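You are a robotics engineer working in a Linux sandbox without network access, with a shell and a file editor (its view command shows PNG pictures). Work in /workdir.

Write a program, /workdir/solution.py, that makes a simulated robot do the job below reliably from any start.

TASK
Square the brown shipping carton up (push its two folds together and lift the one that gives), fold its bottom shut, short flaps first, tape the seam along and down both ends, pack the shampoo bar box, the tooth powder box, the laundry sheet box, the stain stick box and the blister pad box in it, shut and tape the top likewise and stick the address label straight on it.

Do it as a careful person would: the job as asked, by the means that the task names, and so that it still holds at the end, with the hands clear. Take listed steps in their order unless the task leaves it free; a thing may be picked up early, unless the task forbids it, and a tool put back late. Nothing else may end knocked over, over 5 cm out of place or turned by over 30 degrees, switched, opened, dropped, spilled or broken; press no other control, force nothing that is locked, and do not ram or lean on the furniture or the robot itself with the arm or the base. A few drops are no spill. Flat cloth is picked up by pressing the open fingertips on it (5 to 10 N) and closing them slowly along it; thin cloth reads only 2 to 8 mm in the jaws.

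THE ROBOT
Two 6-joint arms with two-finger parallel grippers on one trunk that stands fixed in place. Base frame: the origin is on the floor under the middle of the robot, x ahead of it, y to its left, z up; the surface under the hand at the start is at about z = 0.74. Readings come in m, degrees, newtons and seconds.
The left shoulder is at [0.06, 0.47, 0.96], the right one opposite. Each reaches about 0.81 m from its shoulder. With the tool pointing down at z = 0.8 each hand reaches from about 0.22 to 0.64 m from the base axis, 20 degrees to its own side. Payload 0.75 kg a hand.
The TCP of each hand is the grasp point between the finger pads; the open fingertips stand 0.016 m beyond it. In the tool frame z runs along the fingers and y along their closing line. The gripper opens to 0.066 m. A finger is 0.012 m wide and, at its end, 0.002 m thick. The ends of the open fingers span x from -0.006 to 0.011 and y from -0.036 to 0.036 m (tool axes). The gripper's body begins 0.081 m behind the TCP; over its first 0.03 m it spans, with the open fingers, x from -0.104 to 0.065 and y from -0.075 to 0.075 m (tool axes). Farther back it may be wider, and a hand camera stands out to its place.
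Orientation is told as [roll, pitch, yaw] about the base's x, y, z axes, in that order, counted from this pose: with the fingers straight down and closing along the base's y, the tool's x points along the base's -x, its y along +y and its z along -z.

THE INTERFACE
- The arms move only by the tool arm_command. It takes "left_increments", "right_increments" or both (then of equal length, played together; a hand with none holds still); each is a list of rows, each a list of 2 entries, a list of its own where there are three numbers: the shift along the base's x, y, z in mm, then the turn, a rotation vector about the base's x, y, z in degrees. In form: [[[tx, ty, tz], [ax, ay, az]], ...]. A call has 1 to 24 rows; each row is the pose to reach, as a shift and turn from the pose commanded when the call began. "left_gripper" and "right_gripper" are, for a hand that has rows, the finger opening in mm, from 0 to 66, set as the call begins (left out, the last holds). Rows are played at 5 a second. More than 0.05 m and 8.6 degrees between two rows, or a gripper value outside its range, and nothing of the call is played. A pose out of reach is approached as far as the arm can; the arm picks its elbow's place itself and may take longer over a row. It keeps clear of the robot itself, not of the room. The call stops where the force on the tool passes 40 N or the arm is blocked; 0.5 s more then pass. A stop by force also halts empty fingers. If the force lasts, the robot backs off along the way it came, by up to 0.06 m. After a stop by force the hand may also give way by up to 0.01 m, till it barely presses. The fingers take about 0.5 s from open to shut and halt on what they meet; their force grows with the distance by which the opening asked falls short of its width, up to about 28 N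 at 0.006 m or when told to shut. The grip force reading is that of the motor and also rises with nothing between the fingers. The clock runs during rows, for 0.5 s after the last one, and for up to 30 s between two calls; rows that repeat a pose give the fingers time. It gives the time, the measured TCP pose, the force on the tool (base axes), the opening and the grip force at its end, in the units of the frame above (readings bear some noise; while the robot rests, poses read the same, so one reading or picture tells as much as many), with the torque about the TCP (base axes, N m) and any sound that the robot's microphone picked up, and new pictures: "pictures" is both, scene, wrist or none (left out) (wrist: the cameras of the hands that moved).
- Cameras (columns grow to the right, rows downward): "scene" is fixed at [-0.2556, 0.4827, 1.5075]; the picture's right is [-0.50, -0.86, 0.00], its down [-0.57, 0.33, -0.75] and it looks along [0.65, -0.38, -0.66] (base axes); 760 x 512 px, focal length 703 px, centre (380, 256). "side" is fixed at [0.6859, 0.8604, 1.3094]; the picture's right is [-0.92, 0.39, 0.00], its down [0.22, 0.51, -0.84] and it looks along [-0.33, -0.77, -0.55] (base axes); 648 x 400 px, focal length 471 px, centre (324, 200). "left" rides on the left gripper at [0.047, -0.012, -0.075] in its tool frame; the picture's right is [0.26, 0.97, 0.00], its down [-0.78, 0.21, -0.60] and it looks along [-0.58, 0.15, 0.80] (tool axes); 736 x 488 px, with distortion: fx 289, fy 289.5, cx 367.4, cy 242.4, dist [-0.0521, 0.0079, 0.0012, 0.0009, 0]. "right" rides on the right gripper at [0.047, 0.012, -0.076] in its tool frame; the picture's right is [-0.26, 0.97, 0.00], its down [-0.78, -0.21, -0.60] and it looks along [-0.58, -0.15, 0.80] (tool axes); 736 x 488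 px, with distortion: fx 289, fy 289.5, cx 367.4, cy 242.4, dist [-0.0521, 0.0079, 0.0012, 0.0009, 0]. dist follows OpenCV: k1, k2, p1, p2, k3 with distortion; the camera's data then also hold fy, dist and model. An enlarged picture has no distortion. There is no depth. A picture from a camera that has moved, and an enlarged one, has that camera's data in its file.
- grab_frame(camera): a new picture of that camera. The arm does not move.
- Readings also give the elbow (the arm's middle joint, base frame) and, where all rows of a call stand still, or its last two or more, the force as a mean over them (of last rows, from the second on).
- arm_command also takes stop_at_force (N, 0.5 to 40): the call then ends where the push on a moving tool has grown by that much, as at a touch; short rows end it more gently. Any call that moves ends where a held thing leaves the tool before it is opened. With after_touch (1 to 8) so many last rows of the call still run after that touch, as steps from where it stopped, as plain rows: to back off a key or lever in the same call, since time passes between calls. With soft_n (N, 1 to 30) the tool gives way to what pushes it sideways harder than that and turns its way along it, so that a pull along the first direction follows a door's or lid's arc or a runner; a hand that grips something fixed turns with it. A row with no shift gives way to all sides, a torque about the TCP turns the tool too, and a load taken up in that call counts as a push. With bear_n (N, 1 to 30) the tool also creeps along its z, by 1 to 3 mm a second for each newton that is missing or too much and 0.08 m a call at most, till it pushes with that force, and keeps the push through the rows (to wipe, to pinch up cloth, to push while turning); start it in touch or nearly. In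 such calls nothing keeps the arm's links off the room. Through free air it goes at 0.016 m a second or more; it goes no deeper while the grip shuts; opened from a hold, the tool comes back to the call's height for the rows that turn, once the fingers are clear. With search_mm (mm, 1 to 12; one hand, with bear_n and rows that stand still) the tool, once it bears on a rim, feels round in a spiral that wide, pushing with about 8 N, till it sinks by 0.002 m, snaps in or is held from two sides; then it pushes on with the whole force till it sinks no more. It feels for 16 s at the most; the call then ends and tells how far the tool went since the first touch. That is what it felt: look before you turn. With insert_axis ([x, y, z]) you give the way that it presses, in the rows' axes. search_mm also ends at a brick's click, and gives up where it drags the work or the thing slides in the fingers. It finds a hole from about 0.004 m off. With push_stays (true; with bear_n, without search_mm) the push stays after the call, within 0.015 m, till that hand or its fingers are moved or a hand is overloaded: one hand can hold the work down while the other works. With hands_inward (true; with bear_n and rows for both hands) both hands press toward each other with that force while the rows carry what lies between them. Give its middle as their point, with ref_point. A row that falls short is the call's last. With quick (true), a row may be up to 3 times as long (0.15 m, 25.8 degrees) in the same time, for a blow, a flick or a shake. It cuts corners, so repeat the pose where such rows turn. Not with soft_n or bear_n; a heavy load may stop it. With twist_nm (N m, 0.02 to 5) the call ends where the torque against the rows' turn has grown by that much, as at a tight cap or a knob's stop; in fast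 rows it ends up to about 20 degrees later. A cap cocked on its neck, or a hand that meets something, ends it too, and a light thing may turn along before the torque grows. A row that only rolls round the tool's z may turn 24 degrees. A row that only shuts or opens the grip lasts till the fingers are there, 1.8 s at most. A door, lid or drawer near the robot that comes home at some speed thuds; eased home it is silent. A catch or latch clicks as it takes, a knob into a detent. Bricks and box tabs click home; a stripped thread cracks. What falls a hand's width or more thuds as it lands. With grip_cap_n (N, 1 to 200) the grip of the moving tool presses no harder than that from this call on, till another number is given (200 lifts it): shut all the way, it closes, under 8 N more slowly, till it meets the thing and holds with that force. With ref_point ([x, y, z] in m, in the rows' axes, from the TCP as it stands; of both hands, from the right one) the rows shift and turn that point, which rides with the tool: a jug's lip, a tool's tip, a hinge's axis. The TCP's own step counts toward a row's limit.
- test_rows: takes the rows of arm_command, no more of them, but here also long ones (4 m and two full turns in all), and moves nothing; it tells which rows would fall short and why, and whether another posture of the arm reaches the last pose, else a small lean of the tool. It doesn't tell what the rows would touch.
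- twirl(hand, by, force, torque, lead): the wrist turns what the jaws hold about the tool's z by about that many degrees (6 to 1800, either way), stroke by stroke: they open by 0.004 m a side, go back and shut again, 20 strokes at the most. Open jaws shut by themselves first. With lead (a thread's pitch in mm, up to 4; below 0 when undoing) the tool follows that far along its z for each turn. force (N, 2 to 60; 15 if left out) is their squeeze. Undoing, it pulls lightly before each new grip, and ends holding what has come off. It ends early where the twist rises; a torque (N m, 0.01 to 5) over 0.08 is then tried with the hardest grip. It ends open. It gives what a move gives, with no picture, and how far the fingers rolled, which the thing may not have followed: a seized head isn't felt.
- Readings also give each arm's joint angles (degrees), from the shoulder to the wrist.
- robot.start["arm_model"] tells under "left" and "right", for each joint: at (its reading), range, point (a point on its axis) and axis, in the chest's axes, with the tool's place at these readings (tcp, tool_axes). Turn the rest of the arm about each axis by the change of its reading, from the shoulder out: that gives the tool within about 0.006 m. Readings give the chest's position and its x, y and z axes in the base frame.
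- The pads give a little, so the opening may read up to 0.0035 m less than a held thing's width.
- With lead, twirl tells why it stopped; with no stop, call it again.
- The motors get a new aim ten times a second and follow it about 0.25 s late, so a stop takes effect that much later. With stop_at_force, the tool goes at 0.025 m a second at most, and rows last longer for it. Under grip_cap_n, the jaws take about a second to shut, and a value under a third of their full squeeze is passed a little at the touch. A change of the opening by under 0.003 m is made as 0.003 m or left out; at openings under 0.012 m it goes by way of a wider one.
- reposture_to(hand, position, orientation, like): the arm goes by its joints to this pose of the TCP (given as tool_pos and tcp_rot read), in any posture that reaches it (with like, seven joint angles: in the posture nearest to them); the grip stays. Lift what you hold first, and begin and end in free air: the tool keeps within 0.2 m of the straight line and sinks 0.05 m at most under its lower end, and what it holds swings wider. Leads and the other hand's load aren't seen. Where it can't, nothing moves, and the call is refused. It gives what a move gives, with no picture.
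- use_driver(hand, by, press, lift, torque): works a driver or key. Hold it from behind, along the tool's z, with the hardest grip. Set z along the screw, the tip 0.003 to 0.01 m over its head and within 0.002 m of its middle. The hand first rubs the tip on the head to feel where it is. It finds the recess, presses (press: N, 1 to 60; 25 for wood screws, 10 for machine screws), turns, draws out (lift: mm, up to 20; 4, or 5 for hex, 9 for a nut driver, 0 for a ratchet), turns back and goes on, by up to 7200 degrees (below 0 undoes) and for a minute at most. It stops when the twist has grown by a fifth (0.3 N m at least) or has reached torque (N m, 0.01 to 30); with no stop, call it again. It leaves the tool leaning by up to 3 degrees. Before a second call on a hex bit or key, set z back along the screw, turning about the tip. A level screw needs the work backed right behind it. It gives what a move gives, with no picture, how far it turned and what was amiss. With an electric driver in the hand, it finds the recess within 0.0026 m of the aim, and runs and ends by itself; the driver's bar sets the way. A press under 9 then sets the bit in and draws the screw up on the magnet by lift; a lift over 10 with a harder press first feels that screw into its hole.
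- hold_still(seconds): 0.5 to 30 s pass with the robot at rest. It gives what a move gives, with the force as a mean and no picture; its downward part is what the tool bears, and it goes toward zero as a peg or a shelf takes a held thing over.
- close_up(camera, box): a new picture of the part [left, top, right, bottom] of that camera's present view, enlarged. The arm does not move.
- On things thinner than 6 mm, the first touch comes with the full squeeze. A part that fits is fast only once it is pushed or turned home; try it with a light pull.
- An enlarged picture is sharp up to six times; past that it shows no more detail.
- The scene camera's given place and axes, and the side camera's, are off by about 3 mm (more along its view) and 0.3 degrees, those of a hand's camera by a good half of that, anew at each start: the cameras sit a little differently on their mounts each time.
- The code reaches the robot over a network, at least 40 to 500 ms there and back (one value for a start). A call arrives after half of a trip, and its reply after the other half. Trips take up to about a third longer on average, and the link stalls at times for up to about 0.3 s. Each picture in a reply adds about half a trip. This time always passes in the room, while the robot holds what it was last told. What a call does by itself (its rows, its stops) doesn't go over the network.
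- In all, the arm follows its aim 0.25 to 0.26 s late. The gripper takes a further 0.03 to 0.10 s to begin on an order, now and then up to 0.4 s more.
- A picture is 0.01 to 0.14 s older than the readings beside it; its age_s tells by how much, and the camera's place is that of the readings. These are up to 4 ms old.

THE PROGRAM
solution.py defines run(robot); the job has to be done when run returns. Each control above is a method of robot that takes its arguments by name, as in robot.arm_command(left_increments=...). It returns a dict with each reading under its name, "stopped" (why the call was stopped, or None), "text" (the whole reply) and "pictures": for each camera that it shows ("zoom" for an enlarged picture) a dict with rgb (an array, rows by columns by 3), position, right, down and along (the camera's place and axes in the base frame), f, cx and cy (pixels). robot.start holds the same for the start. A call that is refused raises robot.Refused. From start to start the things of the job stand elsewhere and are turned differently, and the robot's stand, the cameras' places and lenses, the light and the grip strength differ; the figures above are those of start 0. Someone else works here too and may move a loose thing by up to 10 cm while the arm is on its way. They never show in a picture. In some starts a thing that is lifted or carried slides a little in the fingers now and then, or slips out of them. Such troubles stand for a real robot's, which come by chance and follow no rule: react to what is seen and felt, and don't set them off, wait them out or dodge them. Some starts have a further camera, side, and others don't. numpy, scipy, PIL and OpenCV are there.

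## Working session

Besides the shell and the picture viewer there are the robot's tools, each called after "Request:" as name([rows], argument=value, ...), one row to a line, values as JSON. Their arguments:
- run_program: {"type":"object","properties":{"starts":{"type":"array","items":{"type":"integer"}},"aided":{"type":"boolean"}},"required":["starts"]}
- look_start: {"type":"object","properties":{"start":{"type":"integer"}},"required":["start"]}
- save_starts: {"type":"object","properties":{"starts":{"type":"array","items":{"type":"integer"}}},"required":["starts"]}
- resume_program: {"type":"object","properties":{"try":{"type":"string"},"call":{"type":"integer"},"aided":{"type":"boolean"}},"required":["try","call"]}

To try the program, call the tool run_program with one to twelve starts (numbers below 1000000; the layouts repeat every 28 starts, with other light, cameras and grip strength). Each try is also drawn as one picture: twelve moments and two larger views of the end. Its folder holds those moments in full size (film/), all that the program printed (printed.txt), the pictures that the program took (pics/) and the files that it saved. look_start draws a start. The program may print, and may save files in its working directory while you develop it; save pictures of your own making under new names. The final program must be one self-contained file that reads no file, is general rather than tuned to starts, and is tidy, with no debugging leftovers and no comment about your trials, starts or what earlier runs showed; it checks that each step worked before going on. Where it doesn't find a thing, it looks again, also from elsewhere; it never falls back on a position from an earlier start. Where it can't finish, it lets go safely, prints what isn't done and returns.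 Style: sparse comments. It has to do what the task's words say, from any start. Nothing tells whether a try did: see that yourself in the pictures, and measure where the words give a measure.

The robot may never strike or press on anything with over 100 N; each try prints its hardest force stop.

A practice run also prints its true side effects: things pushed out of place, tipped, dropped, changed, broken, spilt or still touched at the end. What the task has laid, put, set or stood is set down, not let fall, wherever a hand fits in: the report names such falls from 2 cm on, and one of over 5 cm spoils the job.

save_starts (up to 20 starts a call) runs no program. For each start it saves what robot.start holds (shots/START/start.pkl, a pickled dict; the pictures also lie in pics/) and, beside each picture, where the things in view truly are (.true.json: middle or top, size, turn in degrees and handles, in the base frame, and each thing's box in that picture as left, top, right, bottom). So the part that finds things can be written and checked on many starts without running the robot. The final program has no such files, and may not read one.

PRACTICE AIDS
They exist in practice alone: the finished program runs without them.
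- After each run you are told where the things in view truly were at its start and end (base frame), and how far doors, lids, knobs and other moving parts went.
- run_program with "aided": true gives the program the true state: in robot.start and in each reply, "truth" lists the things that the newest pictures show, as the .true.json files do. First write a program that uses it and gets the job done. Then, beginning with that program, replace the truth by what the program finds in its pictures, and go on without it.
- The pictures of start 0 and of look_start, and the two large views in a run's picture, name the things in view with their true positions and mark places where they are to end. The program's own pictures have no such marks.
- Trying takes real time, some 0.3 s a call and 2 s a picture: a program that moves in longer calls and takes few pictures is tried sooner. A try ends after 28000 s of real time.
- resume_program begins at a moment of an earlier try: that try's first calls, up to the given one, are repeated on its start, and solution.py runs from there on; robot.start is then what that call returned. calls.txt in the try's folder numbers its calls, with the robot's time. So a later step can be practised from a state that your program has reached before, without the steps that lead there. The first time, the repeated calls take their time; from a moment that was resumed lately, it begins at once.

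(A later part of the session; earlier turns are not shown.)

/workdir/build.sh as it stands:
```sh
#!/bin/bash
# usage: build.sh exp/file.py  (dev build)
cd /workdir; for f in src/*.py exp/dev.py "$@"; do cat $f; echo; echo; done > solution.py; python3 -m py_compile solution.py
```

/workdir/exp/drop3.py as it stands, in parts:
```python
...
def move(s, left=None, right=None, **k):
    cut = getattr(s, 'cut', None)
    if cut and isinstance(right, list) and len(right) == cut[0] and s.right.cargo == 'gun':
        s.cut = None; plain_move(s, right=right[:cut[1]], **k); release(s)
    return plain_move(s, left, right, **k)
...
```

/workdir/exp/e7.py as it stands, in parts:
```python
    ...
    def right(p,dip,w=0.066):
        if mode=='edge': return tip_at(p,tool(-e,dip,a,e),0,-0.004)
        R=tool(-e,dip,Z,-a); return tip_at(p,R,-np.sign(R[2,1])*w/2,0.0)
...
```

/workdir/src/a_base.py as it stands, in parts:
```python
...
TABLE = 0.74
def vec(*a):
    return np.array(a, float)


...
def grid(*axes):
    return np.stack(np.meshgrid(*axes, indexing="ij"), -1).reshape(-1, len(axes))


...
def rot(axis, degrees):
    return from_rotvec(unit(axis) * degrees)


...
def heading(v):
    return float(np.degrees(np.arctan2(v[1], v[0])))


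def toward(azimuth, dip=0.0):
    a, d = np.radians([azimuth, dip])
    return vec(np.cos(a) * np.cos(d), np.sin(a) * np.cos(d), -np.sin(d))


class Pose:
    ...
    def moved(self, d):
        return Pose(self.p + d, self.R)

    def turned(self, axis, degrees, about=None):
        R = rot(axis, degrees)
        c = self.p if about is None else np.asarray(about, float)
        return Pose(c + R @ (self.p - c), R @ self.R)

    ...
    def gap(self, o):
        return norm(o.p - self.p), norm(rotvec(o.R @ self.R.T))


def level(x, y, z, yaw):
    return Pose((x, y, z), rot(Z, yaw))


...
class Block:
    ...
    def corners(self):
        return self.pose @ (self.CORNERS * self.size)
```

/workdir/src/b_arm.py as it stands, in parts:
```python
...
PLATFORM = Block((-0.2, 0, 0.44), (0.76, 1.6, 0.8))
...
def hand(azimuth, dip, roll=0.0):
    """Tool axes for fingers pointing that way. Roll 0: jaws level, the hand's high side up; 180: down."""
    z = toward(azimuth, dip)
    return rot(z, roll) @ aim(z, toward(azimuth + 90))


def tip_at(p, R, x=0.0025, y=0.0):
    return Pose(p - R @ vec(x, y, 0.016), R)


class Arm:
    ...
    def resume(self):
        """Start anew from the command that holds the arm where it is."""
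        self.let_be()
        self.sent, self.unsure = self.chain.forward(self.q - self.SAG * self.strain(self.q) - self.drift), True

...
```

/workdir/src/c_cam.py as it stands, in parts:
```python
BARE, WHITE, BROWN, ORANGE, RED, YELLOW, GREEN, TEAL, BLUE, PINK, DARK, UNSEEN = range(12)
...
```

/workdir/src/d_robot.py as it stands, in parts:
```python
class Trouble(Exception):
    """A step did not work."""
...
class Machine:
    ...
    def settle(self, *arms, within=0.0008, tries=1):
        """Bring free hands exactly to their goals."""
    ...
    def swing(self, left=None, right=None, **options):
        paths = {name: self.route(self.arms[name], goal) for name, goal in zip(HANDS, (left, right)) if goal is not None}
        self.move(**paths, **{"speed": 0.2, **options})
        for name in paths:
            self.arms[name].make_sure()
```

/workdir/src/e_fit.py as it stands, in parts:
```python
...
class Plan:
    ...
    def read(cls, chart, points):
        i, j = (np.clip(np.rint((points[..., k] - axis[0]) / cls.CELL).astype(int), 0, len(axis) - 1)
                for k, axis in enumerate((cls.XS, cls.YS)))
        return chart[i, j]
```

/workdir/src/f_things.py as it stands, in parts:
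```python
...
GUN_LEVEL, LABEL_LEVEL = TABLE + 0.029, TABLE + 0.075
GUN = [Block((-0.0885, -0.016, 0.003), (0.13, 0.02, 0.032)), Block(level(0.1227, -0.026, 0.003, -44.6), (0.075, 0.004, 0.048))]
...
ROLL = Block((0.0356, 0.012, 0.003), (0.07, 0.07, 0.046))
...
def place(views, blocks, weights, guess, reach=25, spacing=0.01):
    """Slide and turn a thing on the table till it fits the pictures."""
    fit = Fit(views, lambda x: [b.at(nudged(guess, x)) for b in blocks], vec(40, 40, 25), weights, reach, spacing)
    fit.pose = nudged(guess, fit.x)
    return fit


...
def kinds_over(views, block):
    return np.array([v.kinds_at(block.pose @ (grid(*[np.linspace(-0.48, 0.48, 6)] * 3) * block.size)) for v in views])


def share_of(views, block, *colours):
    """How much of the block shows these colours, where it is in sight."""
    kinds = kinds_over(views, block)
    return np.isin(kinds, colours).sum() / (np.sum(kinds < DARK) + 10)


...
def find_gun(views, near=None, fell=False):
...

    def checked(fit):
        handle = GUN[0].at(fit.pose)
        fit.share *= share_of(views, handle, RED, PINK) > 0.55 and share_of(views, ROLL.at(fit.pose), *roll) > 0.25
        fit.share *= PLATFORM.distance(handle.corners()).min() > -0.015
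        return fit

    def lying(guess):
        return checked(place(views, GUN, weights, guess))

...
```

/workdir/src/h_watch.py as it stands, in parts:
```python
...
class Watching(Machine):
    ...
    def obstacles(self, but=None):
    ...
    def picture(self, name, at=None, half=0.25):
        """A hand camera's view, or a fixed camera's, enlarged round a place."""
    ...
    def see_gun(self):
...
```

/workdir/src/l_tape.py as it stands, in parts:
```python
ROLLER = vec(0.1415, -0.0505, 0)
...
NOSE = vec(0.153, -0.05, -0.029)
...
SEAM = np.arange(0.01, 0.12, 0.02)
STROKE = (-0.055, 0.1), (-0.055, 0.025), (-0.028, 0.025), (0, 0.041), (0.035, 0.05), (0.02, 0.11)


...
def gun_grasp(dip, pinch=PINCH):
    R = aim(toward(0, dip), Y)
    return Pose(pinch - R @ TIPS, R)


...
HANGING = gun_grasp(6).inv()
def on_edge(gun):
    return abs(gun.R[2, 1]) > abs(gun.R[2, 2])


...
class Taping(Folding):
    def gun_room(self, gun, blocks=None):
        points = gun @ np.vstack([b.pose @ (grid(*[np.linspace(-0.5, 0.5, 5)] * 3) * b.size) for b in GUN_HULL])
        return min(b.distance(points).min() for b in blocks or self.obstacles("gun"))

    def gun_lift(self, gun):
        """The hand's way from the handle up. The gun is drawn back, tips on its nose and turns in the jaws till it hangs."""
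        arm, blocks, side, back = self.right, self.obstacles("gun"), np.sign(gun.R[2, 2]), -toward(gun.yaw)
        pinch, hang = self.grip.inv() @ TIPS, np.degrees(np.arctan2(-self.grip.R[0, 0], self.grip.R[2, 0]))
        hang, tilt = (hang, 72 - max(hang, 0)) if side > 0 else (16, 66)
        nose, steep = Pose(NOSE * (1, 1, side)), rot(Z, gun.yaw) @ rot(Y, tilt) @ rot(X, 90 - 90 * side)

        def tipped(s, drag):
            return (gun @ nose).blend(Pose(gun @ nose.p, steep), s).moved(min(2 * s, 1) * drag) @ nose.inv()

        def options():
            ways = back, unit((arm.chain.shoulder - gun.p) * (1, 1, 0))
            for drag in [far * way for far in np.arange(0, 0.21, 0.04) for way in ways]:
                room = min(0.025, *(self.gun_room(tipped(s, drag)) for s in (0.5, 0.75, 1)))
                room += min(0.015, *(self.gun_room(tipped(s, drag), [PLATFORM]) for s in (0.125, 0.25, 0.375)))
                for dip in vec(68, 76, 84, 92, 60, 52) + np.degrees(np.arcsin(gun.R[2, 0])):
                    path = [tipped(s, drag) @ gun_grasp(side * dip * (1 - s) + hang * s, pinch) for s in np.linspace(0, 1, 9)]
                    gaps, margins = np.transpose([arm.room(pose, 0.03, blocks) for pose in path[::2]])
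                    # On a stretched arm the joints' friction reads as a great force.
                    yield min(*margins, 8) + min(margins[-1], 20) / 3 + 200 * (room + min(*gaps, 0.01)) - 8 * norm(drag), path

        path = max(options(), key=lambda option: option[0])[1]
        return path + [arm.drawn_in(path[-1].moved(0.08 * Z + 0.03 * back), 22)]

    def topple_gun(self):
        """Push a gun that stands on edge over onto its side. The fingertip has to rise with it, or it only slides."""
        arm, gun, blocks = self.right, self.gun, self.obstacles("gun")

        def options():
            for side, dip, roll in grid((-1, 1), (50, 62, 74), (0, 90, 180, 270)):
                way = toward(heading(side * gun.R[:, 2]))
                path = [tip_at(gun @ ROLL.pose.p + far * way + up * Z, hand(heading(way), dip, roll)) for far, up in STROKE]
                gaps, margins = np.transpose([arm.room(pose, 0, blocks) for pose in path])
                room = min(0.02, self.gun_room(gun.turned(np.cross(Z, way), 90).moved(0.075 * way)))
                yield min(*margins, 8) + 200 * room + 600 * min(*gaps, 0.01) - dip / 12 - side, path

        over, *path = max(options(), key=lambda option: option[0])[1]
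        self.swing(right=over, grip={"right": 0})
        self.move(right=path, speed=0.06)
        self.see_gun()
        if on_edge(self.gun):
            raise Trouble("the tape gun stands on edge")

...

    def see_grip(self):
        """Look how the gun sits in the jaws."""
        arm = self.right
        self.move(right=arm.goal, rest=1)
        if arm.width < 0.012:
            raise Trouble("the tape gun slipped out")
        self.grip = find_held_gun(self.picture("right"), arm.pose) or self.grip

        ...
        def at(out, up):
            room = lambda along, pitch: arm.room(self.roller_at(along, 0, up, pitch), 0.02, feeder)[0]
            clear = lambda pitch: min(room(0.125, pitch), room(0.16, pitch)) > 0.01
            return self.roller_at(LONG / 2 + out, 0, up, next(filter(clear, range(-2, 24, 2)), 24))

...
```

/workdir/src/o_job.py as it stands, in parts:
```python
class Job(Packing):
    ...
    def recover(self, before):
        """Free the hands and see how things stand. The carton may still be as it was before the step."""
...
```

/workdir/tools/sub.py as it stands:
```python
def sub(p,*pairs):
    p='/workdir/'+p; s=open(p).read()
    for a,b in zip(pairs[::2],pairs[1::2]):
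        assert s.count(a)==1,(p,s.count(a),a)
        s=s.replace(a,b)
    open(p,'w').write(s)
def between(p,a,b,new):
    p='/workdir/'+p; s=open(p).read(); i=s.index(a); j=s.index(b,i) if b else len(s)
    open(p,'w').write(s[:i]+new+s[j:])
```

```bash
cd /workdir; cat tools/gunlog.sh; grep -n "==== \|!!!!" runs/079_start42/log.txt | sed -n '9,30p' | cut -c1-150; awk '/9 recover/{f=1} f' runs/079_start42/log.txt | grep -v "see " | sed -n '1,28p' | sed 's/# f=[^ ]* c=[^ ]* C=[^ ]*//' | cut -c1-260; cat src/b_arm.py | sed -n '1,30p;95,191p'
```

```text
#!/bin/bash
# gunlog.sh RUN STARTS: what became of a dropped gun
cd /workdir; r=$(printf %03d $1); shift
for s in "$@"; do echo "--- $s"; sed -n '/ drop 0 /,$p' runs/${r}_start$s/log.txt | grep -a -E "NOTE cut|^!!!!|see find_gun|topple_gun:1[0-9]+ .*STOP|topple_gun:14|put_gun:14|take_gun:13" \
| sed -E -e 's/NOTE cut (.*)/\ncut\1/' -e 's/!!!! \[([0-9]+)\] [^:]*: (the arms were stopped: |the tape gun )?(.{0,32}).*/!\1 \3;/' -e 's/ *see find_gun (\[[^]]*\]\/-?[0-9]*) (err (\[[^]]*\])\/([-0-9.]*))? *(BAD|NONE)?.*/\1\5/' -e 's/.*topple_gun.*/TOPPLE/' -e 's/.*put_gun.*/PUT/' -e 's/.*take_gun.*w=([0-9]*).*/GRIP\1/' -e 's/, /,/g' -e 's/!([0-9]*) dropped on purpose;/@\1/' | uniq | tr '\n' ' ' | sed 's/ cut/\ncut/g'; echo; done
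163:==== [180] 8 drop 0 t=275 rt=744
174:!!!! [194] drop 0: dropped on purpose
175:==== [194] 8 recover t=302 rt=828
205:==== [238] 8 drop 0 t=359 rt=986
206:==== [238] 9 drop 1 t=359 rt=986
217:!!!! [252] drop 1: dropped on purpose
218:==== [252] 9 recover t=380 rt=1035
237:!!!! [286] recover: the arms were stopped: stopped in row 8 (right hand): the held thing left the tool; the commanded pose is now the measured one
238:==== [286] 9 recover t=425 rt=1146
257:!!!! [319] recover: the arms were stopped: stopped in row 5 (right hand): the held thing left the tool; the commanded pose is now the measured one
258:==== [319] 9 recover t=465 rt=1265
275:!!!! [350] recover: the arms were stopped: out of reach
276:==== [350] 9 recover t=501 rt=1407
293:!!!! [381] recover: the arms were stopped: out of reach
==== [252] 9 recover t=380 rt=1035
[255] back_off:2  | l [297 275 1086] d=[-3.9 -0.3 -1.2] r=[-0.5 -0.2 -0.6] F=[1 0 -1] w=66.1 q=[5 -32 140 78 62 97] | r [438 -314 1078] d=[-0.5 4.4 2.1] r=[0.7 -0.8 0.1] F=[2 1 -2] w=0.0 q=[22 -2 91 0 74 6]  -9 876]/-84/90 held=[172 88 270]/75/-4 roller=[274 1
[256] open_free_hands:3  | l [296 275 1086] d=[-4.3 -0.4 -1.1] r=[-0.5 -0.2 -0.6] F=[-3 -2 -1] w=50.1 q=[5 -32 140 78 63 97] | r [437 -315 1078] d=[-1.5 3.4 2.2] r=[0.5 -0.6 0.2] F=[4 1 3] w=50.1 q=[22 -2 91 -1 74 6]  -9 876]/-84/90
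[257] back_off:14  | l [301 276 1100] d=[0.0 0.1 0.0] r=[-0.2 0.1 -0.3] F=[1 0 -5] w=50.1 q=[5 -32 137 76 63 101] | r [439 -314 1099] d=[-0.0 4.3 -1.0] r=[0.3 -0.1 0.0] F=[-6 -3 -4] w=50.1 q=[22 -2 86 0 79 6]  -9 876]/-84/90
[258] see_carton:2  | l [304 277 1087] d=[0.4 -0.3 0.2] r=[-0.3 -0.0 -0.5] F=[0 0 3] w=66.1 q=[4 -30 139 77 63 97] | r [305 -281 1087] d=[1.4 1.8 -0.6] r=[-0.0 0.2 -0.5] F=[6 2 2] w=66.1 q=[10 -17 114 47 85 -28]  -9 876]/-84/90
[263] see_gun:6  | r [370 -306 988] d=[1.7 -0.7 -0.6] r=[-0.1 -0.2 -0.3] F=[-5 -4 -1] w=66.1 q=[27 -5 110 2 68 27]  -9 876]/-84/90
[267] see_gun:7  | r [243 -291 990] d=[2.6 -2.6 0.9] r=[-0.1 -0.4 -0.4] F=[5 4 0] w=66.1 q=[34 -12 118 14 85 31]  -9 876]/-84/90
[271] see_gun:6  | r [241 -268 988] d=[0.5 -0.5 -0.9] r=[0.2 -0.2 -0.3] F=[5 4 2] w=66.1 q=[49 -20 125 -1 69 50]  -9 876]/-84/90
[275] see_gun:7  | r [240 -303 988] d=[-0.1 0.6 -1.1] r=[-0.2 -0.2 -0.4] F=[-4 -2 -3] w=66.1 q=[33 -14 120 13 85 30]  -9 876]/-84/90
[280] take_gun:7  | r [263 -278 858] d=[0.5 -1.0 -2.0] r=[-0.1 -0.2 -0.3] F=[1 1 3] w=59.9 q=[44 -3 136 -1 43 -169]  -9 876]/-84/90
[281] take_gun:8  | r [265 -277 823] d=[0.2 -1.9 -2.6] r=[-0.2 -0.2 -0.3] F=[0 0 2] w=59.9 q=[43 3 138 -1 35 -168]  -9 876]/-84/90
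[282] take_gun:9  | r [264 -273 826] d=[-0.8 2.9 0.6] r=[0.0 0.1 0.0] F=[0 0 -6] w=59.9 q=[44 3 138 -1 36 -168]  -9 876]/-84/90
  share take_gun 0.79
[284] take_gun:12  | r [266 -272 781] d=[-1.8 1.6 0.3] r=[-0.2 0.1 0.3] F=[0 0 3] w=59.9 q=[44 12 138 -2 26 -168]  -9 876]/-84/90
[285] take_gun:13  | r [267 -273 781] d=[-0.9 0.7 0.1] r=[-0.2 0.1 -0.6] F=[0 0 5] w=21.6 q=[44 12 138 -2 26 -167]  -9 876]/-84/90
[286] take_gun:22 stopped in row 8 (right hand): the held thing left the tool; the commanded pose is now the measured one | r [217 -306 879] d=[-0.0 -0.0 -0.0] r=[0.0 0.0 0.0] F=[-1 -1 -1] w=0.0 q=[50 -23 153 -9 35 -157]  -8 876]/-84/90 held=[72 12 142]/-75/-0
!!!! [286] recover: the arms were stopped: stopped in row 8 (right hand): the held thing left the tool; the commanded pose is now the measured one
==== [286] 9 recover t=425 rt=1146
[289] back_off:2  | l [305 277 1083] d=[1.3 0.4 -1.7] r=[0.1 0.2 0.2] F=[0 1 3] w=66.1 q=[4 -30 139 78 62 97] | r [217 -306 878] d=[-0.2 0.2 -0.3] r=[0.0 0.2 -0.6] F=[-1 -3 -2] w=0.0 q=[50 -23 153 -9 35 -156]  -8 876]/-84/90 held=[73 11 142]/-75/-1 roller=[136
[290] open_free_hands:3  | l [305 277 1081] d=[1.7 0.4 -3.3] r=[0.1 0.6 0.1] F=[-1 -1 1] w=50.1 q=[4 -30 139 78 63 97] | r [217 -306 878] d=[-0.0 0.4 -0.2] r=[-0.0 0.1 -0.3] F=[0 1 2] w=49.8 q=[50 -23 153 -9 35 -156]  -8 876]/-84/90
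[291] back_off:14  | l [303 277 1098] d=[-0.6 0.6 -1.9] r=[0.1 0.1 0.1] F=[1 -1 -5] w=50.1 q=[4 -31 137 76 63 101] | r [208 -313 1017] d=[-1.4 -1.4 -0.2] r=[-0.0 0.4 0.1] F=[0 2 -4] w=49.8 q=[51 -39 133 -4 70 -162]  -8 876]/-84/90
[292] see_carton:2  | l [304 280 1088] d=[1.8 -0.5 1.0] r=[-0.0 0.6 0.2] F=[0 1 3] w=66.1 q=[4 -31 138 77 63 99] | r [302 -278 1087] d=[-0.0 1.3 -0.1] r=[0.0 0.6 0.5] F=[-4 -1 -2] w=65.8 q=[21 -35 128 37 52 -132]  -8 876]/-84/90
[297] see_gun:6  | r [242 -332 987] d=[1.8 0.1 -2.4] r=[-0.3 0.3 -0.1] F=[1 2 2] w=65.8 q=[44 -34 136 -9 64 -132]  -8 876]/-84/90
[301] see_gun:7  | r [241 -316 987] d=[1.3 0.0 -1.8] r=[-0.3 0.2 -0.3] F=[-2 -3 -3] w=65.8 q=[46 -30 133 -7 66 -131]  -8 876]/-84/90
[305] see_gun:6  | r [241 -270 989] d=[1.3 -0.8 0.1] r=[0.1 0.1 -0.4] F=[2 3 2] w=65.8 q=[65 -32 141 -32 51 -127]  -8 876]/-84/90
[309] see_gun:7  | r [241 -315 988] d=[1.3 1.0 -1.2] r=[-0.1 0.3 0.1] F=[-3 -2 -3] w=65.8 q=[45 -30 133 -5 66 -133]  -8 876]/-84/90
[313] take_gun:7  | r [249 -277 864] d=[0.6 -1.0 -1.3] r=[-0.3 0.2 -0.4] F=[0 0 3] w=59.6 q=[46 -5 138 0 44 -170]  -8 876]/-84/90
[314] take_gun:8  | r [250 -276 828] d=[1.8 -0.0 -1.5] r=[-0.4 -0.0 0.2] F=[0 0 3] w=59.6 q=[46 1 140 -1 36 -170]  -8 876]/-84/90
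class Chain:
    """One arm's kinematics, taken from the robot's own description."""

    def __init__(self, model, chest):
        keep = [0, 1, 3, 4, 5, 6]
        self.at = np.array(model["at"])[keep]
        self.range = np.array(model["range"])[keep]
        self.point = np.array(model["point"])[keep] + chest
        self.axis = np.array([unit(a) for a in np.array(model["axis"])[keep]])
        self.tool = Pose(np.array(model["tcp"]) + chest, Rotation.from_matrix(np.array(model["tool_axes"]).T).as_matrix())
        self.shoulder, elbow, wrist = self.point[1], self.point[2], self.point[4]
        self.upper, self.fore, self.hand = norm(elbow - self.shoulder), norm(wrist - elbow), norm(self.tool.p - wrist)
        self.side = self.axis[0][2]
        self.crank = np.degrees(np.arccos((elbow - self.shoulder)[2] / self.upper))
        self.crank *= np.sign(np.dot(elbow - self.shoulder, toward(self.side * self.at[0])))
        self.crank -= self.at[1]

    def solve(self, pose, near=None):
        """Joint angles for a tool pose and their margin to the limits (degrees; below 0: out of reach)."""
        w = pose.p - self.hand * pose.R[:, 2] - self.shoulder
        azimuth, d = heading(w), norm(w)
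        c = (d * d - self.upper ** 2 - self.fore ** 2) / (2 * self.upper * self.fore)
        bend = np.degrees(np.arccos(np.clip(c, -1, 0.99)))
        lean = np.degrees(np.arctan2(np.hypot(w[0], w[1]), w[2]))
        lean -= np.degrees(np.arctan2(self.fore * np.sin(np.radians(bend)), self.upper + self.fore * np.cos(np.radians(bend))))
        local = (rot(Z, azimuth) @ rot(Y, lean + bend)).T @ pose.R
        b = np.degrees(np.arccos(np.clip(local[2, 2], -1, 1)))
        a = heading(local[:, 2])
        if near is not None and b < 1.5:
            a, b = self.side * near[3], b * np.cos(np.radians(a - self.side * near[3]))

    def __init__(self, name, start):
        self.name = name
        self.chain = Chain(start["arm_model"][name], np.array(start["chest position"], float))
        self.foot = Block(self.chain.shoulder - 0.07 * Z, (0.2, 0.16, 0.12))
        self.offset, self.drift, self.bias, self.way = np.zeros((4, 6))
        self.push, self.point = vec(0, 0, 0), vec(0, 0, 0.016)
        self.empty()
        self.read(start)
        self.resume()

    def read(self, reply):
        self.told = Pose(reply[self.name + "_tool_pos"], from_rpy(reply[self.name + "_tcp_rot"]))
        self.q = self.chain.solve(self.told, np.delete(reply[self.name + "_joint angles"], 2))[0]
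        self.width = reply[self.name + "_gripper_width"]

    def empty(self):
        self.cargo, self.load, self.held = None, [], []

    def strain(self, q):
        return self.chain.torques(q, self.load + [(-self.push, self.point)])

    def true_joints(self, q):
        return q + self.offset + self.FLEX * self.strain(q)

    @property
    def pose(self):
        return self.chain.forward(self.true_joints(self.q))

    def let_be(self):
        """Take the place where the tool stands as its goal."""
        self.goal, self.aim = self.pose, self.q.copy()

    def resume(self):
        """Start anew from the command that holds the arm where it is."""
        self.let_be()
        self.sent, self.unsure = self.chain.forward(self.q - self.SAG * self.strain(self.q) - self.drift), True

    def make_sure(self):
        """That command is known only to within the joints' friction. The first free move shows the rest."""
        if self.unsure:
            meant = self.chain.forward(self.aim)
            self.sent, self.unsure = Pose(self.sent.p + self.told.p - meant.p, self.told.R @ meant.R.T @ self.sent.R), False

    def command(self, pose):
        q = self.chain.solve(pose, self.aim + self.offset)[0] - self.offset
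        weight = self.strain(q)
        q -= self.FLEX * weight
        step = q - self.aim
        self.way = np.clip(self.way + step / 0.04, -1, 1)
        self.bias *= np.exp(-np.abs(step).max() / 40)
        self.goal, self.aim = pose, q
        band = self.FRICTION + self.LOADED_FRICTION * np.abs(weight)
        low, high = self.chain.range.T
        return self.chain.forward(np.clip(q - self.SAG * weight + band * self.way - self.drift - self.bias, low + 1, high - 1))

    def learn(self):
        """Put what the free arm is off by down to the model."""
        off = np.clip(self.q - self.aim, -1, 1)
        self.drift, self.bias = np.clip(self.drift + 0.35 * off, -1, 1), np.clip(self.bias + 0.65 * off, -1, 1)
        self.aim = self.q.copy()

    def ease(self, poses):
        """The least margin of these poses to the joints' limits and to a straight wrist (degrees)."""
        return min(min(margin, q[4] - 6) for q, margin in map(self.chain.solve, poses))

    def drawn_in(self, pose, margin=4):
        """The pose, brought toward the shoulder as far as it takes to reach it."""
        way = unit((self.chain.shoulder - pose.p) * (1, 1, 0))
        return next((p for p in (pose.moved(d * way) for d in np.arange(0, 0.2, 0.01))
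                     if self.chain.solve(p)[1] > margin), pose)

    def in_sight(self):
        """The corners of each finger and of what they hold, as the hand's camera has them before it."""
        shape = ((0.009, 0.006, 0.019), (0.014, 0.016, -0.01), (0.03, 0.029, -0.048))
        finger = np.array([(0.002 + sx * x, self.width / 2 + dy, z) for sx in (-1, 1) for x, y, z in shape
                           for dy in (-0.003, y)])
        return [finger, finger * (1, -1, 1), *[Block(b.pose, b.size + 0.01).corners() for b in self.held]]

    def room(self, pose, jaws, blocks):
        """How far the hand, its load and the forearm stay from the blocks (m), and the joints from their limits (degrees)."""
        q, margin = self.chain.solve(pose)
        if margin < 0:
            return 0, margin
        joints = self.chain.links(q)[0]
        points = np.vstack([np.linspace(joints[4], joints[2], 6),
                            pose @ np.vstack([BODY, fingers(jaws), *[b.corners() for b in self.held]])])
        gaps = np.min([b.distance(points) for b in [*blocks, PLATFORM, self.foot]], 0)
        return min(gaps[:6].min() - 0.04, gaps[6:].min(), points[6:6 + len(BODY), 2].min() - TABLE), min(margin, q[4] - 6)

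    @property
    def tip(self):
        return self.pose @ self.point

    @property
    def lag(self):
        return self.goal.p - self.pose.p
```

```bash
cd /workdir; sed -n '52,94p' src/b_arm.py; grep -n "def hand\|def tip_at" -A6 src/*.py | head -30; cat tools/ckpt.py exp/state.py 2>/dev/null | cut -c1-200 | head -20; cat tools/sub.py; for s in 47 37 52 45 41 28; do echo "-- $s"; grep -a "^==== \|^!!!!" runs/079_start$s/log.txt | sed -n '9,40p' | grep -a -A3 "purpose" | cut -c1-70 | head -14; done
```

```text
        return np.array(points), np.array(axes), Pose(p, R) @ self.tool

    def forward(self, q):
        return self.links(q)[2]

    def torques(self, q, loads=()):
        """Joint torques of the arm's own weight and of loads (force, place in the tool frame)."""
        points, axes, tool = self.links(q)
        forces = [(1, -7.8 * Z, (points[1] + points[2]) / 2), (2, -8.8 * Z, (points[2] + points[4]) / 2),
                  (5, -7.8 * Z, tool @ vec(0, 0, -0.1))]
        forces += [(5, f, tool @ p) for f, p in loads]
        return sum((np.cross(p - points, f) * axes).sum(1) * (np.arange(6) <= last) for last, f, p in forces)


BODY = np.vstack([grid((-0.018, 0.018), np.linspace(-0.076, 0.076, 5), (-0.075, -0.1)),
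                  grid([-0.104], (-0.022, 0.022), [-0.095]), grid([-0.113], (-0.022, 0.022), [-0.118]),
                  grid([-0.075], (-0.022, 0.022), (-0.09, -0.138)), grid([0.064], (-0.022, 0.022), (-0.072, -0.095)),
                  grid((-0.035, 0.035), (-0.035, 0.035), (-0.15, -0.21))])
PLATFORM = Block((-0.2, 0, 0.44), (0.76, 1.6, 0.8))


def fingers(jaws):
    shape = ((0.006, 0.002, 0.016), (0.011, 0.012, -0.01), (0.02, 0.022, -0.035))
    return np.array([(0.002 + sx * x, sy * (jaws / 2 + y), z) for sy in (-1, 1) for sx in (-1, 1) for x, y, z in shape])


def hand(azimuth, dip, roll=0.0):
    """Tool axes for fingers pointing that way. Roll 0: jaws level, the hand's high side up; 180: down."""
    z = toward(azimuth, dip)
    return rot(z, roll) @ aim(z, toward(azimuth + 90))


def tip_at(p, R, x=0.0025, y=0.0):
    return Pose(p - R @ vec(x, y, 0.016), R)


class Arm:
    """Turns true tool poses into commands that make up for sag, joint friction and encoder offsets."""

    FRICTION = vec(0.15, 0.22, 0.33, 0.22, 0.18, 0.14)
    LOADED_FRICTION = vec(0, 0.08, 0.02, 0, 0, 0)
    SAG = vec(0.85, 0.15, 0.14, 0.62, 0.35, 1.0)
    FLEX = vec(0, 0.03, 0.1, 0.5, 0.1, 0)
src/b_arm.py:78:def hand(azimuth, dip, roll=0.0):
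src/b_arm.py-79-    """Tool axes for fingers pointing that way. Roll 0: jaws level, the hand's high side up; 180: down."""
src/b_arm.py-80-    z = toward(azimuth, dip)
src/b_arm.py-81-    return rot(z, roll) @ aim(z, toward(azimuth + 90))
src/b_arm.py-82-
src/b_arm.py-83-
src/b_arm.py:84:def tip_at(p, R, x=0.0025, y=0.0):
src/b_arm.py-85-    return Pose(p - R @ vec(x, y, 0.016), R)
src/b_arm.py-86-
src/b_arm.py-87-
src/b_arm.py-88-class Arm:
src/b_arm.py-89-    """Turns true tool poses into commands that make up for sag, joint friction and encoder offsets."""
src/b_arm.py-90-
--
src/i_boxes.py:94:    def handy(self, name, box):
src/i_boxes.py-95-        """How the left hand can take a box for packing while the carton stands at the work place."""
src/i_boxes.py-96-        upright = [] if self.carton else [Block((0, 0, 0.095), (0.26, 0.19, 0.19)).at(self.place)]
src/i_boxes.py-97-        return best_grip(self.left, box, self.obstacles(name) + upright, *STOWAGE[name][:2])
src/i_boxes.py-98-
src/i_boxes.py-99-    def parking(self, arm, name, box, grip, zones):
src/i_boxes.py-100-        """A free place for a box that is handy for the left hand. The right hand passes it on by way of the flat carton."""
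"""ckpt.py RUN START CALL [...] -> exp/state.py"""
import sys,pickle,glob
a=list(map(int,sys.argv[1:])); out={}
for r,s,c in zip(a[::3],a[1::3],a[2::3]):
    d=glob.glob('/workdir/runs/%03d_start%d*'%(r,s))[0]
    st=pickle.load(open(d+'/states.pkl','rb'))
    k=max(n for n in st if n<=c); x=st[k]; x['own'].pop('squaring',None); x['n']=c; out[tuple(x['cam'][1])]=x; print(d,k)
open('/workdir/exp/state.py','w').write('STATES = %r\n'%out)
STATES = {(0.0348, 0.6132, 1.6564): {'arms': {'left': {'name': 'left', 'foot': ('Block', {'pose': ('Pose', {'p': ('arr', [0.0601, 0.47009999999999996, 0.8898999999999999]), 'R': ('arr', [[1.0, 0.0, 0.
def sub(p,*pairs):
    p='/workdir/'+p; s=open(p).read()
    for a,b in zip(pairs[::2],pairs[1::2]):
        assert s.count(a)==1,(p,s.count(a),a)
        s=s.replace(a,b)
    open(p,'w').write(s)
def between(p,a,b,new):
    p='/workdir/'+p; s=open(p).read(); i=s.index(a); j=s.index(b,i) if b else len(s)
    open(p,'w').write(s[:i]+new+s[j:])
-- 47
!!!! [206] drop 0: dropped on purpose
==== [206] 8 recover t=361 rt=937
!!!! [242] recover: the tape gun stands on edge
==== [242] 8 recover t=407 rt=1069
-- 37
!!!! [161] drop 0: dropped on purpose
==== [161] 8 recover t=272 rt=740
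==== [205] 8 drop 0 t=337 rt=909
==== [205] 9 drop 1 t=337 rt=909
!!!! [219] drop 1: dropped on purpose
==== [219] 9 recover t=360 rt=961
==== [262] 9 drop 1 t=422 rt=1102
==== [262] 10 drop 2 t=422 rt=1102
!!!! [278] drop 2: dropped on purpose
==== [278] 10 recover t=449 rt=1178
!!!! [316] recover: the tape gun stands on edge
==== [316] 10 recover t=508 rt=1335
-- 52
!!!! [196] drop 0: dropped on purpose
==== [196] 8 recover t=318 rt=821
==== [239] 8 drop 0 t=382 rt=987
==== [239] 9 drop 1 t=382 rt=987
!!!! [253] drop 1: dropped on purpose
==== [253] 9 recover t=404 rt=1036
==== [300] 9 drop 1 t=477 rt=1253
==== [300] 10 drop 2 t=477 rt=1253
!!!! [316] drop 2: dropped on purpose
==== [316] 10 recover t=502 rt=1313
!!!! [344] recover: the arms were stopped: out of reach
==== [344] 10 recover t=537 rt=1404
-- 45
!!!! [182] drop 0: dropped on purpose
==== [182] 8 recover t=311 rt=834
==== [225] 8 drop 0 t=378 rt=1010
==== [225] 9 drop 1 t=378 rt=1010
!!!! [239] drop 1: dropped on purpose
==== [239] 9 recover t=400 rt=1051
!!!! [275] recover: the tape gun stands on edge
==== [275] 9 recover t=447 rt=1215
-- 41
!!!! [243] drop 0: dropped on purpose
==== [243] 8 recover t=389 rt=998
==== [286] 8 drop 0 t=448 rt=1165
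==== [286] 9 drop 1 t=448 rt=1165
!!!! [300] drop 1: dropped on purpose
==== [300] 9 recover t=469 rt=1218
==== [343] 9 drop 1 t=525 rt=1371
==== [343] 10 drop 2 t=525 rt=1371
!!!! [359] drop 2: dropped on purpose
==== [359] 10 recover t=549 rt=1428
!!!! [393] recover: the arms were stopped: stopped in row 12 (right ha
==== [393] 10 recover t=591 rt=1531
-- 28
!!!! [183] drop 0: dropped on purpose
==== [183] 8 recover t=342 rt=873
!!!! [224] recover: the arms were stopped: stopped in row 13 (right ha
==== [224] 8 recover t=414 rt=1039
```

```bash
cd /workdir; cp -r src old/src_079; cat > /tmp/ed.py <<'EOF'
exec(open('/workdir/tools/sub.py').read())
between('src/f_things.py','    def checked(fit):','    def lying(guess):','''    def checked(fit):
        kinds, lowest = kinds_over(views, ROLL.at(fit.pose)), min(b.at(fit.pose).corners()[:, 2].min() for b in GUN)
        fit.share *= share_of(views, GUN[0].at(fit.pose), RED, PINK) > 0.55 and abs(lowest - TABLE) < 0.02
        fit.share *= np.isin(kinds, roll).sum() > 0.25 * (np.sum(kinds != UNSEEN) + 10)
        return fit

''')
sub('src/l_tape.py','STROKE = (-0.055, 0.1), (-0.055, 0.025), (-0.028, 0.025), (0, 0.041), (0.035, 0.05), (0.02, 0.11)\n','',
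'''        hang, tilt = (hang, 72 - max(hang, 0)) if side > 0 else (16, 66)
        nose, steep = Pose(NOSE * (1, 1, side)), rot(Z, gun.yaw) @ rot(Y, tilt) @ rot(X, 90 - 90 * side)
''','''        nose, steep = Pose(NOSE * (1, 1, side)), rot(Z, gun.yaw) @ rot(Y, 72 - max(hang, 0)) @ rot(X, 90 - 90 * side)
''','gun_grasp(side * dip * (1 - s) + hang * s, pinch)','gun_grasp(side * (dip + (hang - dip) * s), pinch)')
between('src/l_tape.py','    def topple_gun(self):','    def see_grip(self):','''    def grip_handle(self, grasp, up):
        arm, edge = self.right, on_edge(self.gun)
        arm.point = vec(0, 0, 0)
        self.swing(right=grasp.moved(0.08 * up), grip={"right": 66 if edge else 60})
        self.move(right=grasp.moved(0.045 * up), rest=1)
        self.settle(arm)
        if share_of([self.picture("right")], GUN[0].at(self.gun), RED, PINK, ORANGE) < 0.4:
            raise Trouble("the tape gun has been moved")
        self.move(right=grasp, speed=0.05)
        self.move(grip={"right": 0}, rest=3)
        if abs(arm.width - (0.032 if edge else 0.021)) > 0.009:
            raise Trouble("the jaws missed the gun's handle")

    def topple_gun(self):
        """Take a gun that stands on edge by its handle and roll it over toward its side."""
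        arm, gun, blocks = self.right, self.gun, self.obstacles("gun")
        x, y, z = GUN[0].at(gun).pose @ (0.015 * X)

        def options():
            for side, dip, roll, drag in grid((-1, 1), range(50, 131, 20), (0, 180), np.arange(-0.08, 0.09, 0.04)):
                way, shift = toward(heading(side * gun.R[:, 2])), drag * toward(gun.yaw)
                axis, foot = np.cross(Z, way), vec(x, y, TABLE) + 0.02 * way
                grasp = tip_at(vec(x, y, max(z - 0.02, TABLE + 0.016)), hand(heading(axis) + 180 * (axis @ gun.R[:, 0] < 0), dip, roll))
                path = [grasp] + [grasp.turned(axis, angle, foot).moved(shift) for angle in (0, 22, 45)]
                gaps, margins = np.transpose([arm.room(pose, 0.04, blocks) for pose in path])
                room = min(0.02, self.gun_room(gun.turned(axis, 90, foot).moved(shift), blocks + [PLATFORM]))
                yield min(*margins, 8) + 200 * room + 600 * min(*gaps, 0.01) - abs(dip - 90) / 20 - 20 * abs(drag) - 2 * side, path

        grasp, *roll = max(options(), key=lambda option: option[0])[1]
        self.grip_handle(grasp, Z)
        self.move(right=roll, speed=0.06)
        self.move(grip={"right": 50}, rest=2)
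        self.move(right=arm.goal.moved(0.02 * Z - 0.07 * arm.goal.R[:, 2]), speed=0.06)
        self.see_gun()
        if on_edge(self.gun):
            raise Trouble("the tape gun stands on edge")

    def take_gun(self):
        arm, self.grip = self.right, HANGING
        self.see_gun()
        if on_edge(self.gun):
            self.topple_gun()
        gun, side, (grasp, *lift, high) = self.gun, np.sign(self.gun.R[2, 2]), self.gun_lift(self.gun)
        self.grip_handle(grasp, side * gun.R[:, 2])
        if not self.gun_place or gun.gap(self.gun_place)[0] > 0.045 and not self.gun_fell:
            # It goes back where it lay, give or take a finger's width for room.
            places = [level(*(gun.p[:2] + d), GUN_LEVEL, gun.yaw) for d in grid(*[(0, -0.012, 0.012)] * 2)]
            self.gun_place = max(places, key=lambda place: min(self.gun_room(place), 0.025) - 0.1 * place.gap(gun)[0])
        arm.load, arm.point, arm.cargo = [(-1.8 * Z, vec(0, 0, 0))], self.grip @ ROLLER, "gun"
        self.move(right=lift, speed=0.08)
        arm.load = [(-3.4 * Z, self.grip @ vec(0.02, 0, 0))]
        self.move(right=high, speed=0.1)
        if side < 0:
            self.swing(right=high.turned(high.R[:, 2], 180), turn=25)

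''')
sub('src/l_tape.py','hand(heading(axis) + 180 * (axis @ gun.R[:, 0] < 0), dip, roll)','hand(heading(axis), dip, roll)')
EOF
python /tmp/ed.py; grep -n "grip_cap_n" src/*.py | cut -c1-150; python tools/wrap.py
python tools/ckpt.py 79 47 206 79 37 278 79 52 316 79 45 239 79 41 359 79 42 252 79 28 183
cat > exp/rec.py <<'EOF'
HELP = False
def rec_steps(s):
    def f():
        s.recover(None)
    return [("x", None)] * s.k0 + [("recover", f)]
Job.steps = rec_steps
EOF
grep -n "def attempt" -A12 src/o_job.py | head -3; ./build.sh exp/state.py exp/rec.py
```

```text
src/i_boxes.py:71:        self.move(grip={arm.name: 0}, rest=4, grip_cap_n=9)
src/i_boxes.py:84:        self.move(grip={arm.name: 1000 * jaws}, rest=2, grip_cap_n=200)
src/o_job.py:22:            self.move(grip=dict.fromkeys(free, jaws), rest=2, may_stop=True, grip_cap_n=200)
l_tape.py 120 131 yield min(*margins, 8) + 200 * room + 600 * min(*gaps, 0.01) - abs(dip - 90) / 20 - 20 * abs(drag) - 2 * side, path
/workdir/runs/079_start47 192
/workdir/runs/079_start37 262
/workdir/runs/079_start52 300
/workdir/runs/079_start45 225
/workdir/runs/079_start41 343
/workdir/runs/079_start42 238
/workdir/runs/079_start28 169
67:    def attempt(self, step):
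68-        """Gives None once the step has worked, else what went wrong last."""
69-        before = self.carton/workdir/tools/ckpt.py:6: DeprecationWarning: Pickle, copy, and deepcopy support will be removed from itertools in Python 3.14.
  st=pickle.load(open(d+'/states.pkl','rb'))
```

```bash
cd /workdir; cat > exp/rec.py <<'EOF'
HELP = False
def rec_steps(s):
    def f():
        if not getattr(s, 'begun', False):
            s.begun = True
            s.gun_place = s.gun_place or s.gun
            for arm in s.arms.values(): arm.resume()
            s.grip, s.right.cargo = HANGING, 'gun'
            raise Trouble('dropped on purpose')
    return [("x", None)] * s.k0 + [("drop 0 ", f)]
Job.steps = rec_steps
EOF
sed -i 's/                yield min(\*margins, 8) + 200 \* room + 600 \* min(\*gaps, 0.01) - abs(dip - 90) \/ 20 - 20 \* abs(drag) - 2 \* side, path/                fuss = abs(dip - 90) \/ 20 + 20 * abs(drag) + 2 * side\n                yield min(*margins, 8) + 200 * room + 600 * min(*gaps, 0.01) - fuss, path/' src/l_tape.py; python tools/wrap.py; ./build.sh exp/state.py exp/rec.py
```

```text
(no output)
```

Request:
resume_program(try="079_start47", call=206, aided=true)

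```text
start 47: the program ran to its end; ended at 554 s after 143 calls; force stops 0; side effects: none; picture: runs/080_start47/film.png
truly, at the start (base frame, m): brown shipping carton middle [0.498, 0.195, 0.742], turned -87.0 degrees; shampoo bar box middle [0.444, 0.383, 0.757], turned -67.0 degrees; brown shipping carton inside top [0.453, 0.193, 0.828], turned -87.0 degrees; tooth powder box middle [0.46, 0.587, 0.758], turned -41.0 degrees; laundry sheet box middle [0.705, 0.459, 0.755], turned 101.0 degrees; stain stick box middle [0.706, 0.176, 0.756], turned -135.0 degrees; blister pad box middle [0.592, 0.396, 0.753], turned -60.0 degrees; address label middle [0.536, -0.395, 0.815], turned -77.0 degrees; brown shipping carton left bottom flap middle [0.406, 0.226, 0.749], turned to 0.0 degrees (shut 90.0, open 0.0); brown shipping carton back bottom flap middle [0.412, 0.021, 0.752], turned to 0.0 degrees (shut 90.0, open 0.0); brown shipping carton left wall middle [0.496, 0.23, 0.749], turned to 2.0 degrees (shut 90.0, open 0.0); brown shipping carton front bottom flap middle [0.404, 0.19, 0.742], turned to 0.0 degrees (shut 90.0, open 0.0); brown shipping carton left top flap middle [0.586, 0.234, 0.749], turned to 0.0 degrees (shut 90.0, open 0.0); brown shipping carton back wall middle [0.506, 0.025, 0.752], turned to 178.0 degrees (shut 90.0, open 0.0); brown shipping carton front top flap middle [0.591, 0.2, 0.742], turned to 0.0 degrees (shut 90.0, open 0.0); brown shipping carton back top flap middle [0.6, 0.03, 0.752], turned to 0.0 degrees (shut 90.0, open 0.0)
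truly, at the end (base frame, m): brown shipping carton middle [0.375, 0.034, 0.876], turned -92.0 degrees; shampoo bar box middle [0.444, 0.383, 0.757], turned -67.0 degrees; brown shipping carton inside top [0.462, 0.031, 0.921], turned -92.0 degrees; tooth powder box middle [0.46, 0.587, 0.758], turned -41.0 degrees; laundry sheet box middle [0.643, 0.46, 0.755], turned 101.0 degrees; stain stick box middle [0.565, 0.66, 0.756], turned 176.0 degrees; blister pad box middle [0.477, 0.483, 0.753], turned 156.0 degrees; address label middle [0.536, -0.395, 0.815], turned -77.0 degrees; brown shipping carton left bottom flap middle [0.465, 0.11, 0.925], turned to 87.5 degrees (shut 90.0, open 0.0); brown shipping carton left wall middle [0.466, 0.153, 0.876], turned to 89.9 degrees (shut 90.0, open 0.0); brown shipping carton right bottom flap middle [0.46, -0.047, 0.925], turned to 87.5 degrees (shut 90.0, open 0.0); brown shipping carton right wall middle [0.458, -0.091, 0.876], turned to 89.9 degrees (shut 90.0, open 0.0); brown shipping carton front bottom flap middle [0.409, 0.033, 0.954], turned to 52.3 degrees (shut 90.0, open 0.0); brown shipping carton back bottom flap middle [0.515, 0.03, 0.954], turned to 52.3 degrees (shut 90.0, open 0.0); red tape gun middle [0.392, -0.303, 0.767], turned 82.0 degrees; brown shipping carton left top flap middle [0.466, 0.153, 0.787], turned to 0.4 degrees (shut 90.0, open 0.0)
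truly, parts that move: brown shipping carton left bottom flap turns from 90 (shut) to 0 (open) degrees: 0 at the start, 0 to 104.7 on the way, 87.5 at the end; brown shipping carton back bottom flap turns from 90 (shut) to 0 (open) degrees: 0 at the start, -9.4 to 90.3 on the way, 52.3 at the end; brown shipping carton left wall turns from 90 (shut) to 0 (open) degrees: 2 at the start, 2 to 135 on the way, 89.9 at the end; brown shipping carton front bottom flap turns from 90 (shut) to 0 (open) degrees: 0 at the start, -3.6 to 90.3 on the way, 52.3 at the end; brown shipping carton left top flap turns from 90 (shut) to 0 (open) degrees: 0 at the start, 0 to 0.4 on the way, 0.4 at the end; brown shipping carton back wall turns from 90 (shut) to 0 (open) degrees: 178 at the start, 45 to 178 on the way, 90.1 at the end; brown shipping carton front top flap turns from 90 (shut) to 0 (open) degrees: 0 at the start, -0.1 to 4.3 on the way, 0.8 at the end; brown shipping carton back top flap turns from 90 (shut) to 0 (open) degrees: 0 at the start, -1.4 to 3.8 on the way, 0.6 at the end
Gave up: the tape gun is not to be seen where it should be. Not done: drop 0
```

```bash
cd /workdir; grep -a -v "see_carton\|back_off\|open_free" runs/080_start47/log.txt | sed -e 's/# f=[^ ]* c=[^ ]* C=.*//' -e 's/ r=\[[^]]*\]//' | cut -c1-190 | head -50
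```

```text
==== [208] 8 drop 0  t=361 rt=698
!!!! [208] drop 0 : dropped on purpose
==== [208] 8 recover t=361 rt=698
  see find_carton [457, 34, 876]/-92 err [1.1, 3.0, 0.6]/-0.2 corner 88(90) flaps [53, 87, 52, 87]([52, 88, 52, 88])  0.9s
[219] see_gun:6  | r [440 -245 990] d=[1.5 1.4 0.7] F=[-6 -5 -2] w=66.0 q=[35 14 87 -10 74 9] 
[223] see_gun:7  | r [361 -308 991] d=[1.0 -0.0 1.8] F=[6 4 2] w=66.0 q=[33 -5 110 -10 69 8] 
  see find_gun [479, -264, 789]/56 err [7.5, -3.8, -1.0]/-1.0  3.5s
[227] see_gun:6  | r [387 -286 1008] d=[0.7 1.5 0.3] F=[-4 -4 -2] w=66.0 q=[34 1 100 -9 74 8] 
[231] see_gun:7  | r [327 -352 988] d=[-0.8 -0.3 -0.8] F=[6 4 2] w=66.0 q=[29 -14 120 -9 69 4] 
  see find_gun [479, -264, 789]/56 err [8.0, -5.1, -1.0]/-1.7  3.8s
[235] grip_handle:3  | r [445 -322 850] d=[-0.8 -0.4 -0.3] F=[-8 -3 0] w=66.0 q=[26 33 87 -11 79 -25] 
[236] grip_handle:4  | r [447 -321 815] d=[0.7 0.4 -0.5] F=[1 0 3] w=66.0 q=[26 36 88 -11 74 -24] 
[237] grip_handle:5  | r [446 -320 815] d=[-0.4 0.8 -1.2] F=[-7 -3 2] w=66.0 q=[26 37 87 -11 75 -24] 
[239] grip_handle:8  | r [453 -314 783] d=[6.7 6.8 12.1] F=[-4 1 18] w=66.0 q=[26 40 87 -11 69 -24] 
[240] grip_handle:9  | r [453 -314 783] d=[7.1 6.7 11.8] F=[0 1 18] w=42.0 q=[26 40 88 -11 69 -23] 
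!!!! [240] recover: the jaws missed the gun's handle
==== [240] 8 recover t=405 rt=805
  see find_carton [457, 34, 876]/-92 err [1.1, 3.0, 0.7]/-0.1 corner 88(90) flaps [53, 85, 52, 81]([52, 88, 52, 88])  1.1s
[251] see_gun:6  | r [386 -289 1008] d=[-0.8 0.0 0.2] F=[-1 -1 1] w=66.0 q=[38 0 102 -19 73 -13] 
[255] see_gun:7  | r [339 -346 990] d=[-0.6 1.6 0.9] F=[6 4 1] w=66.0 q=[29 -12 117 -9 69 4] 
  see find_gun [477, -265, 789]/54 err [8.9, -4.2, -1.0]/-2.0  3.5s
[259] see_gun:6  | r [387 -289 1008] d=[0.7 -0.5 -0.0] F=[-4 -3 -4] w=66.0 q=[33 0 100 -10 74 8] 
[263] see_gun:7  | r [336 -355 988] d=[-0.1 1.2 -0.7] F=[6 4 2] w=66.0 q=[28 -13 119 -9 68 3] 
  see find_gun [477, -265, 789]/54 err [8.0, -4.3, -1.0]/-1.6  3.8s
[267] grip_handle:3  | r [439 -325 854] d=[0.5 -0.5 1.1] F=[-7 -1 3] w=66.0 q=[21 21 104 -1 56 -31] 
[268] grip_handle:4  | r [440 -325 818] d=[1.5 -0.3 0.0] F=[1 0 4] w=66.0 q=[21 25 105 -1 51 -31] 
[269] grip_handle:5  | r [438 -322 818] d=[-0.9 2.5 -0.1] F=[8 2 -3] w=66.0 q=[22 25 105 -1 51 -31] 
[271] grip_handle:8  | r [437 -320 772] d=[-2.5 4.2 -0.6] F=[0 1 3] w=65.6 q=[22 31 107 -1 44 -31] 
[272] grip_handle:9  | r [436 -321 770] d=[-2.8 3.6 -2.2] F=[-1 1 4] w=31.2 q=[22 31 107 -1 43 -31] 
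[273] topple_gun:18  | r [369 -372 777] d=[2.2 -1.8 0.1] F=[2 0 3] w=31.0 q=[44 27 137 -83 46 68] 
[274] topple_gun:19  | r [368 -370 776] d=[1.0 -0.5 -1.0] F=[0 -1 2] w=50.0 q=[44 27 137 -83 46 67] 
[275] topple_gun:20  | r [330 -339 848] d=[1.5 0.9 0.9] F=[1 0 -6] w=50.0 q=[54 12 137 -62 55 51] 
[276] see_gun:6  | r [385 -288 1009] d=[-0.2 0.7 1.2] F=[1 1 -4] w=66.0 q=[34 0 101 -9 74 8] 
[280] see_gun:7  | r [339 -259 988] d=[-0.9 0.7 -0.7] F=[5 6 0] w=66.0 q=[42 -2 107 -11 71 18] 
  see find_gun [387, -300, 767]/82  NONE 4.7s
[284] see_gun:7  | r [409 -289 1041] d=[-1.1 1.0 1.7] F=[-6 -1 -1] w=66.0 q=[21 12 80 13 95 20] 
  see find_gun [387, -300, 767]/82  NONE 2.9s
[288] see_gun:7  | r [290 -200 1090] d=[-0.6 -0.5 0.5] F=[5 8 3] w=66.0 q=[56 1 84 -12 97 54] 
  see find_gun [387, -300, 767]/82  NONE 3.0s
!!!! [291] recover: the tape gun is not to be seen where it should be
==== [291] 8 recover t=475 rt=972
  see find_carton [457, 34, 876]/-92 err [1.2, 2.9, 0.7]/0.0 corner 88(90) flaps [53, 86, 52, 81]([52, 88, 52, 88])  0.4s
[302] see_gun:6  | r [386 -289 1008] d=[0.9 0.4 0.3] F=[7 3 1] w=66.0 q=[25 -4 107 8 65 50] 
[306] see_gun:7  | r [255 -423 991] d=[-0.6 1.1 2.3] F=[4 0 2] w=66.0 q=[1 -35 136 13 72 26] 
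  see find_gun [387, -300, 767]/82  NONE 3.0s
[310] see_gun:7  | r [327 -453 1041] d=[0.5 0.6 1.9] F=[-5 2 -3] w=66.0 q=[-14 -12 111 23 91 43] 
  see find_gun [387, -300, 767]/82  NONE 2.9s
[314] see_gun:7  | r [207 -364 1091] d=[0.6 0.1 2.2] F=[3 1 4] w=66.0 q=[40 -44 121 -4 87 95] 
  see find_gun [387, -300, 767]/82  NONE 2.8s
!!!! [317] recover: the tape gun is not to be seen where it should be
```

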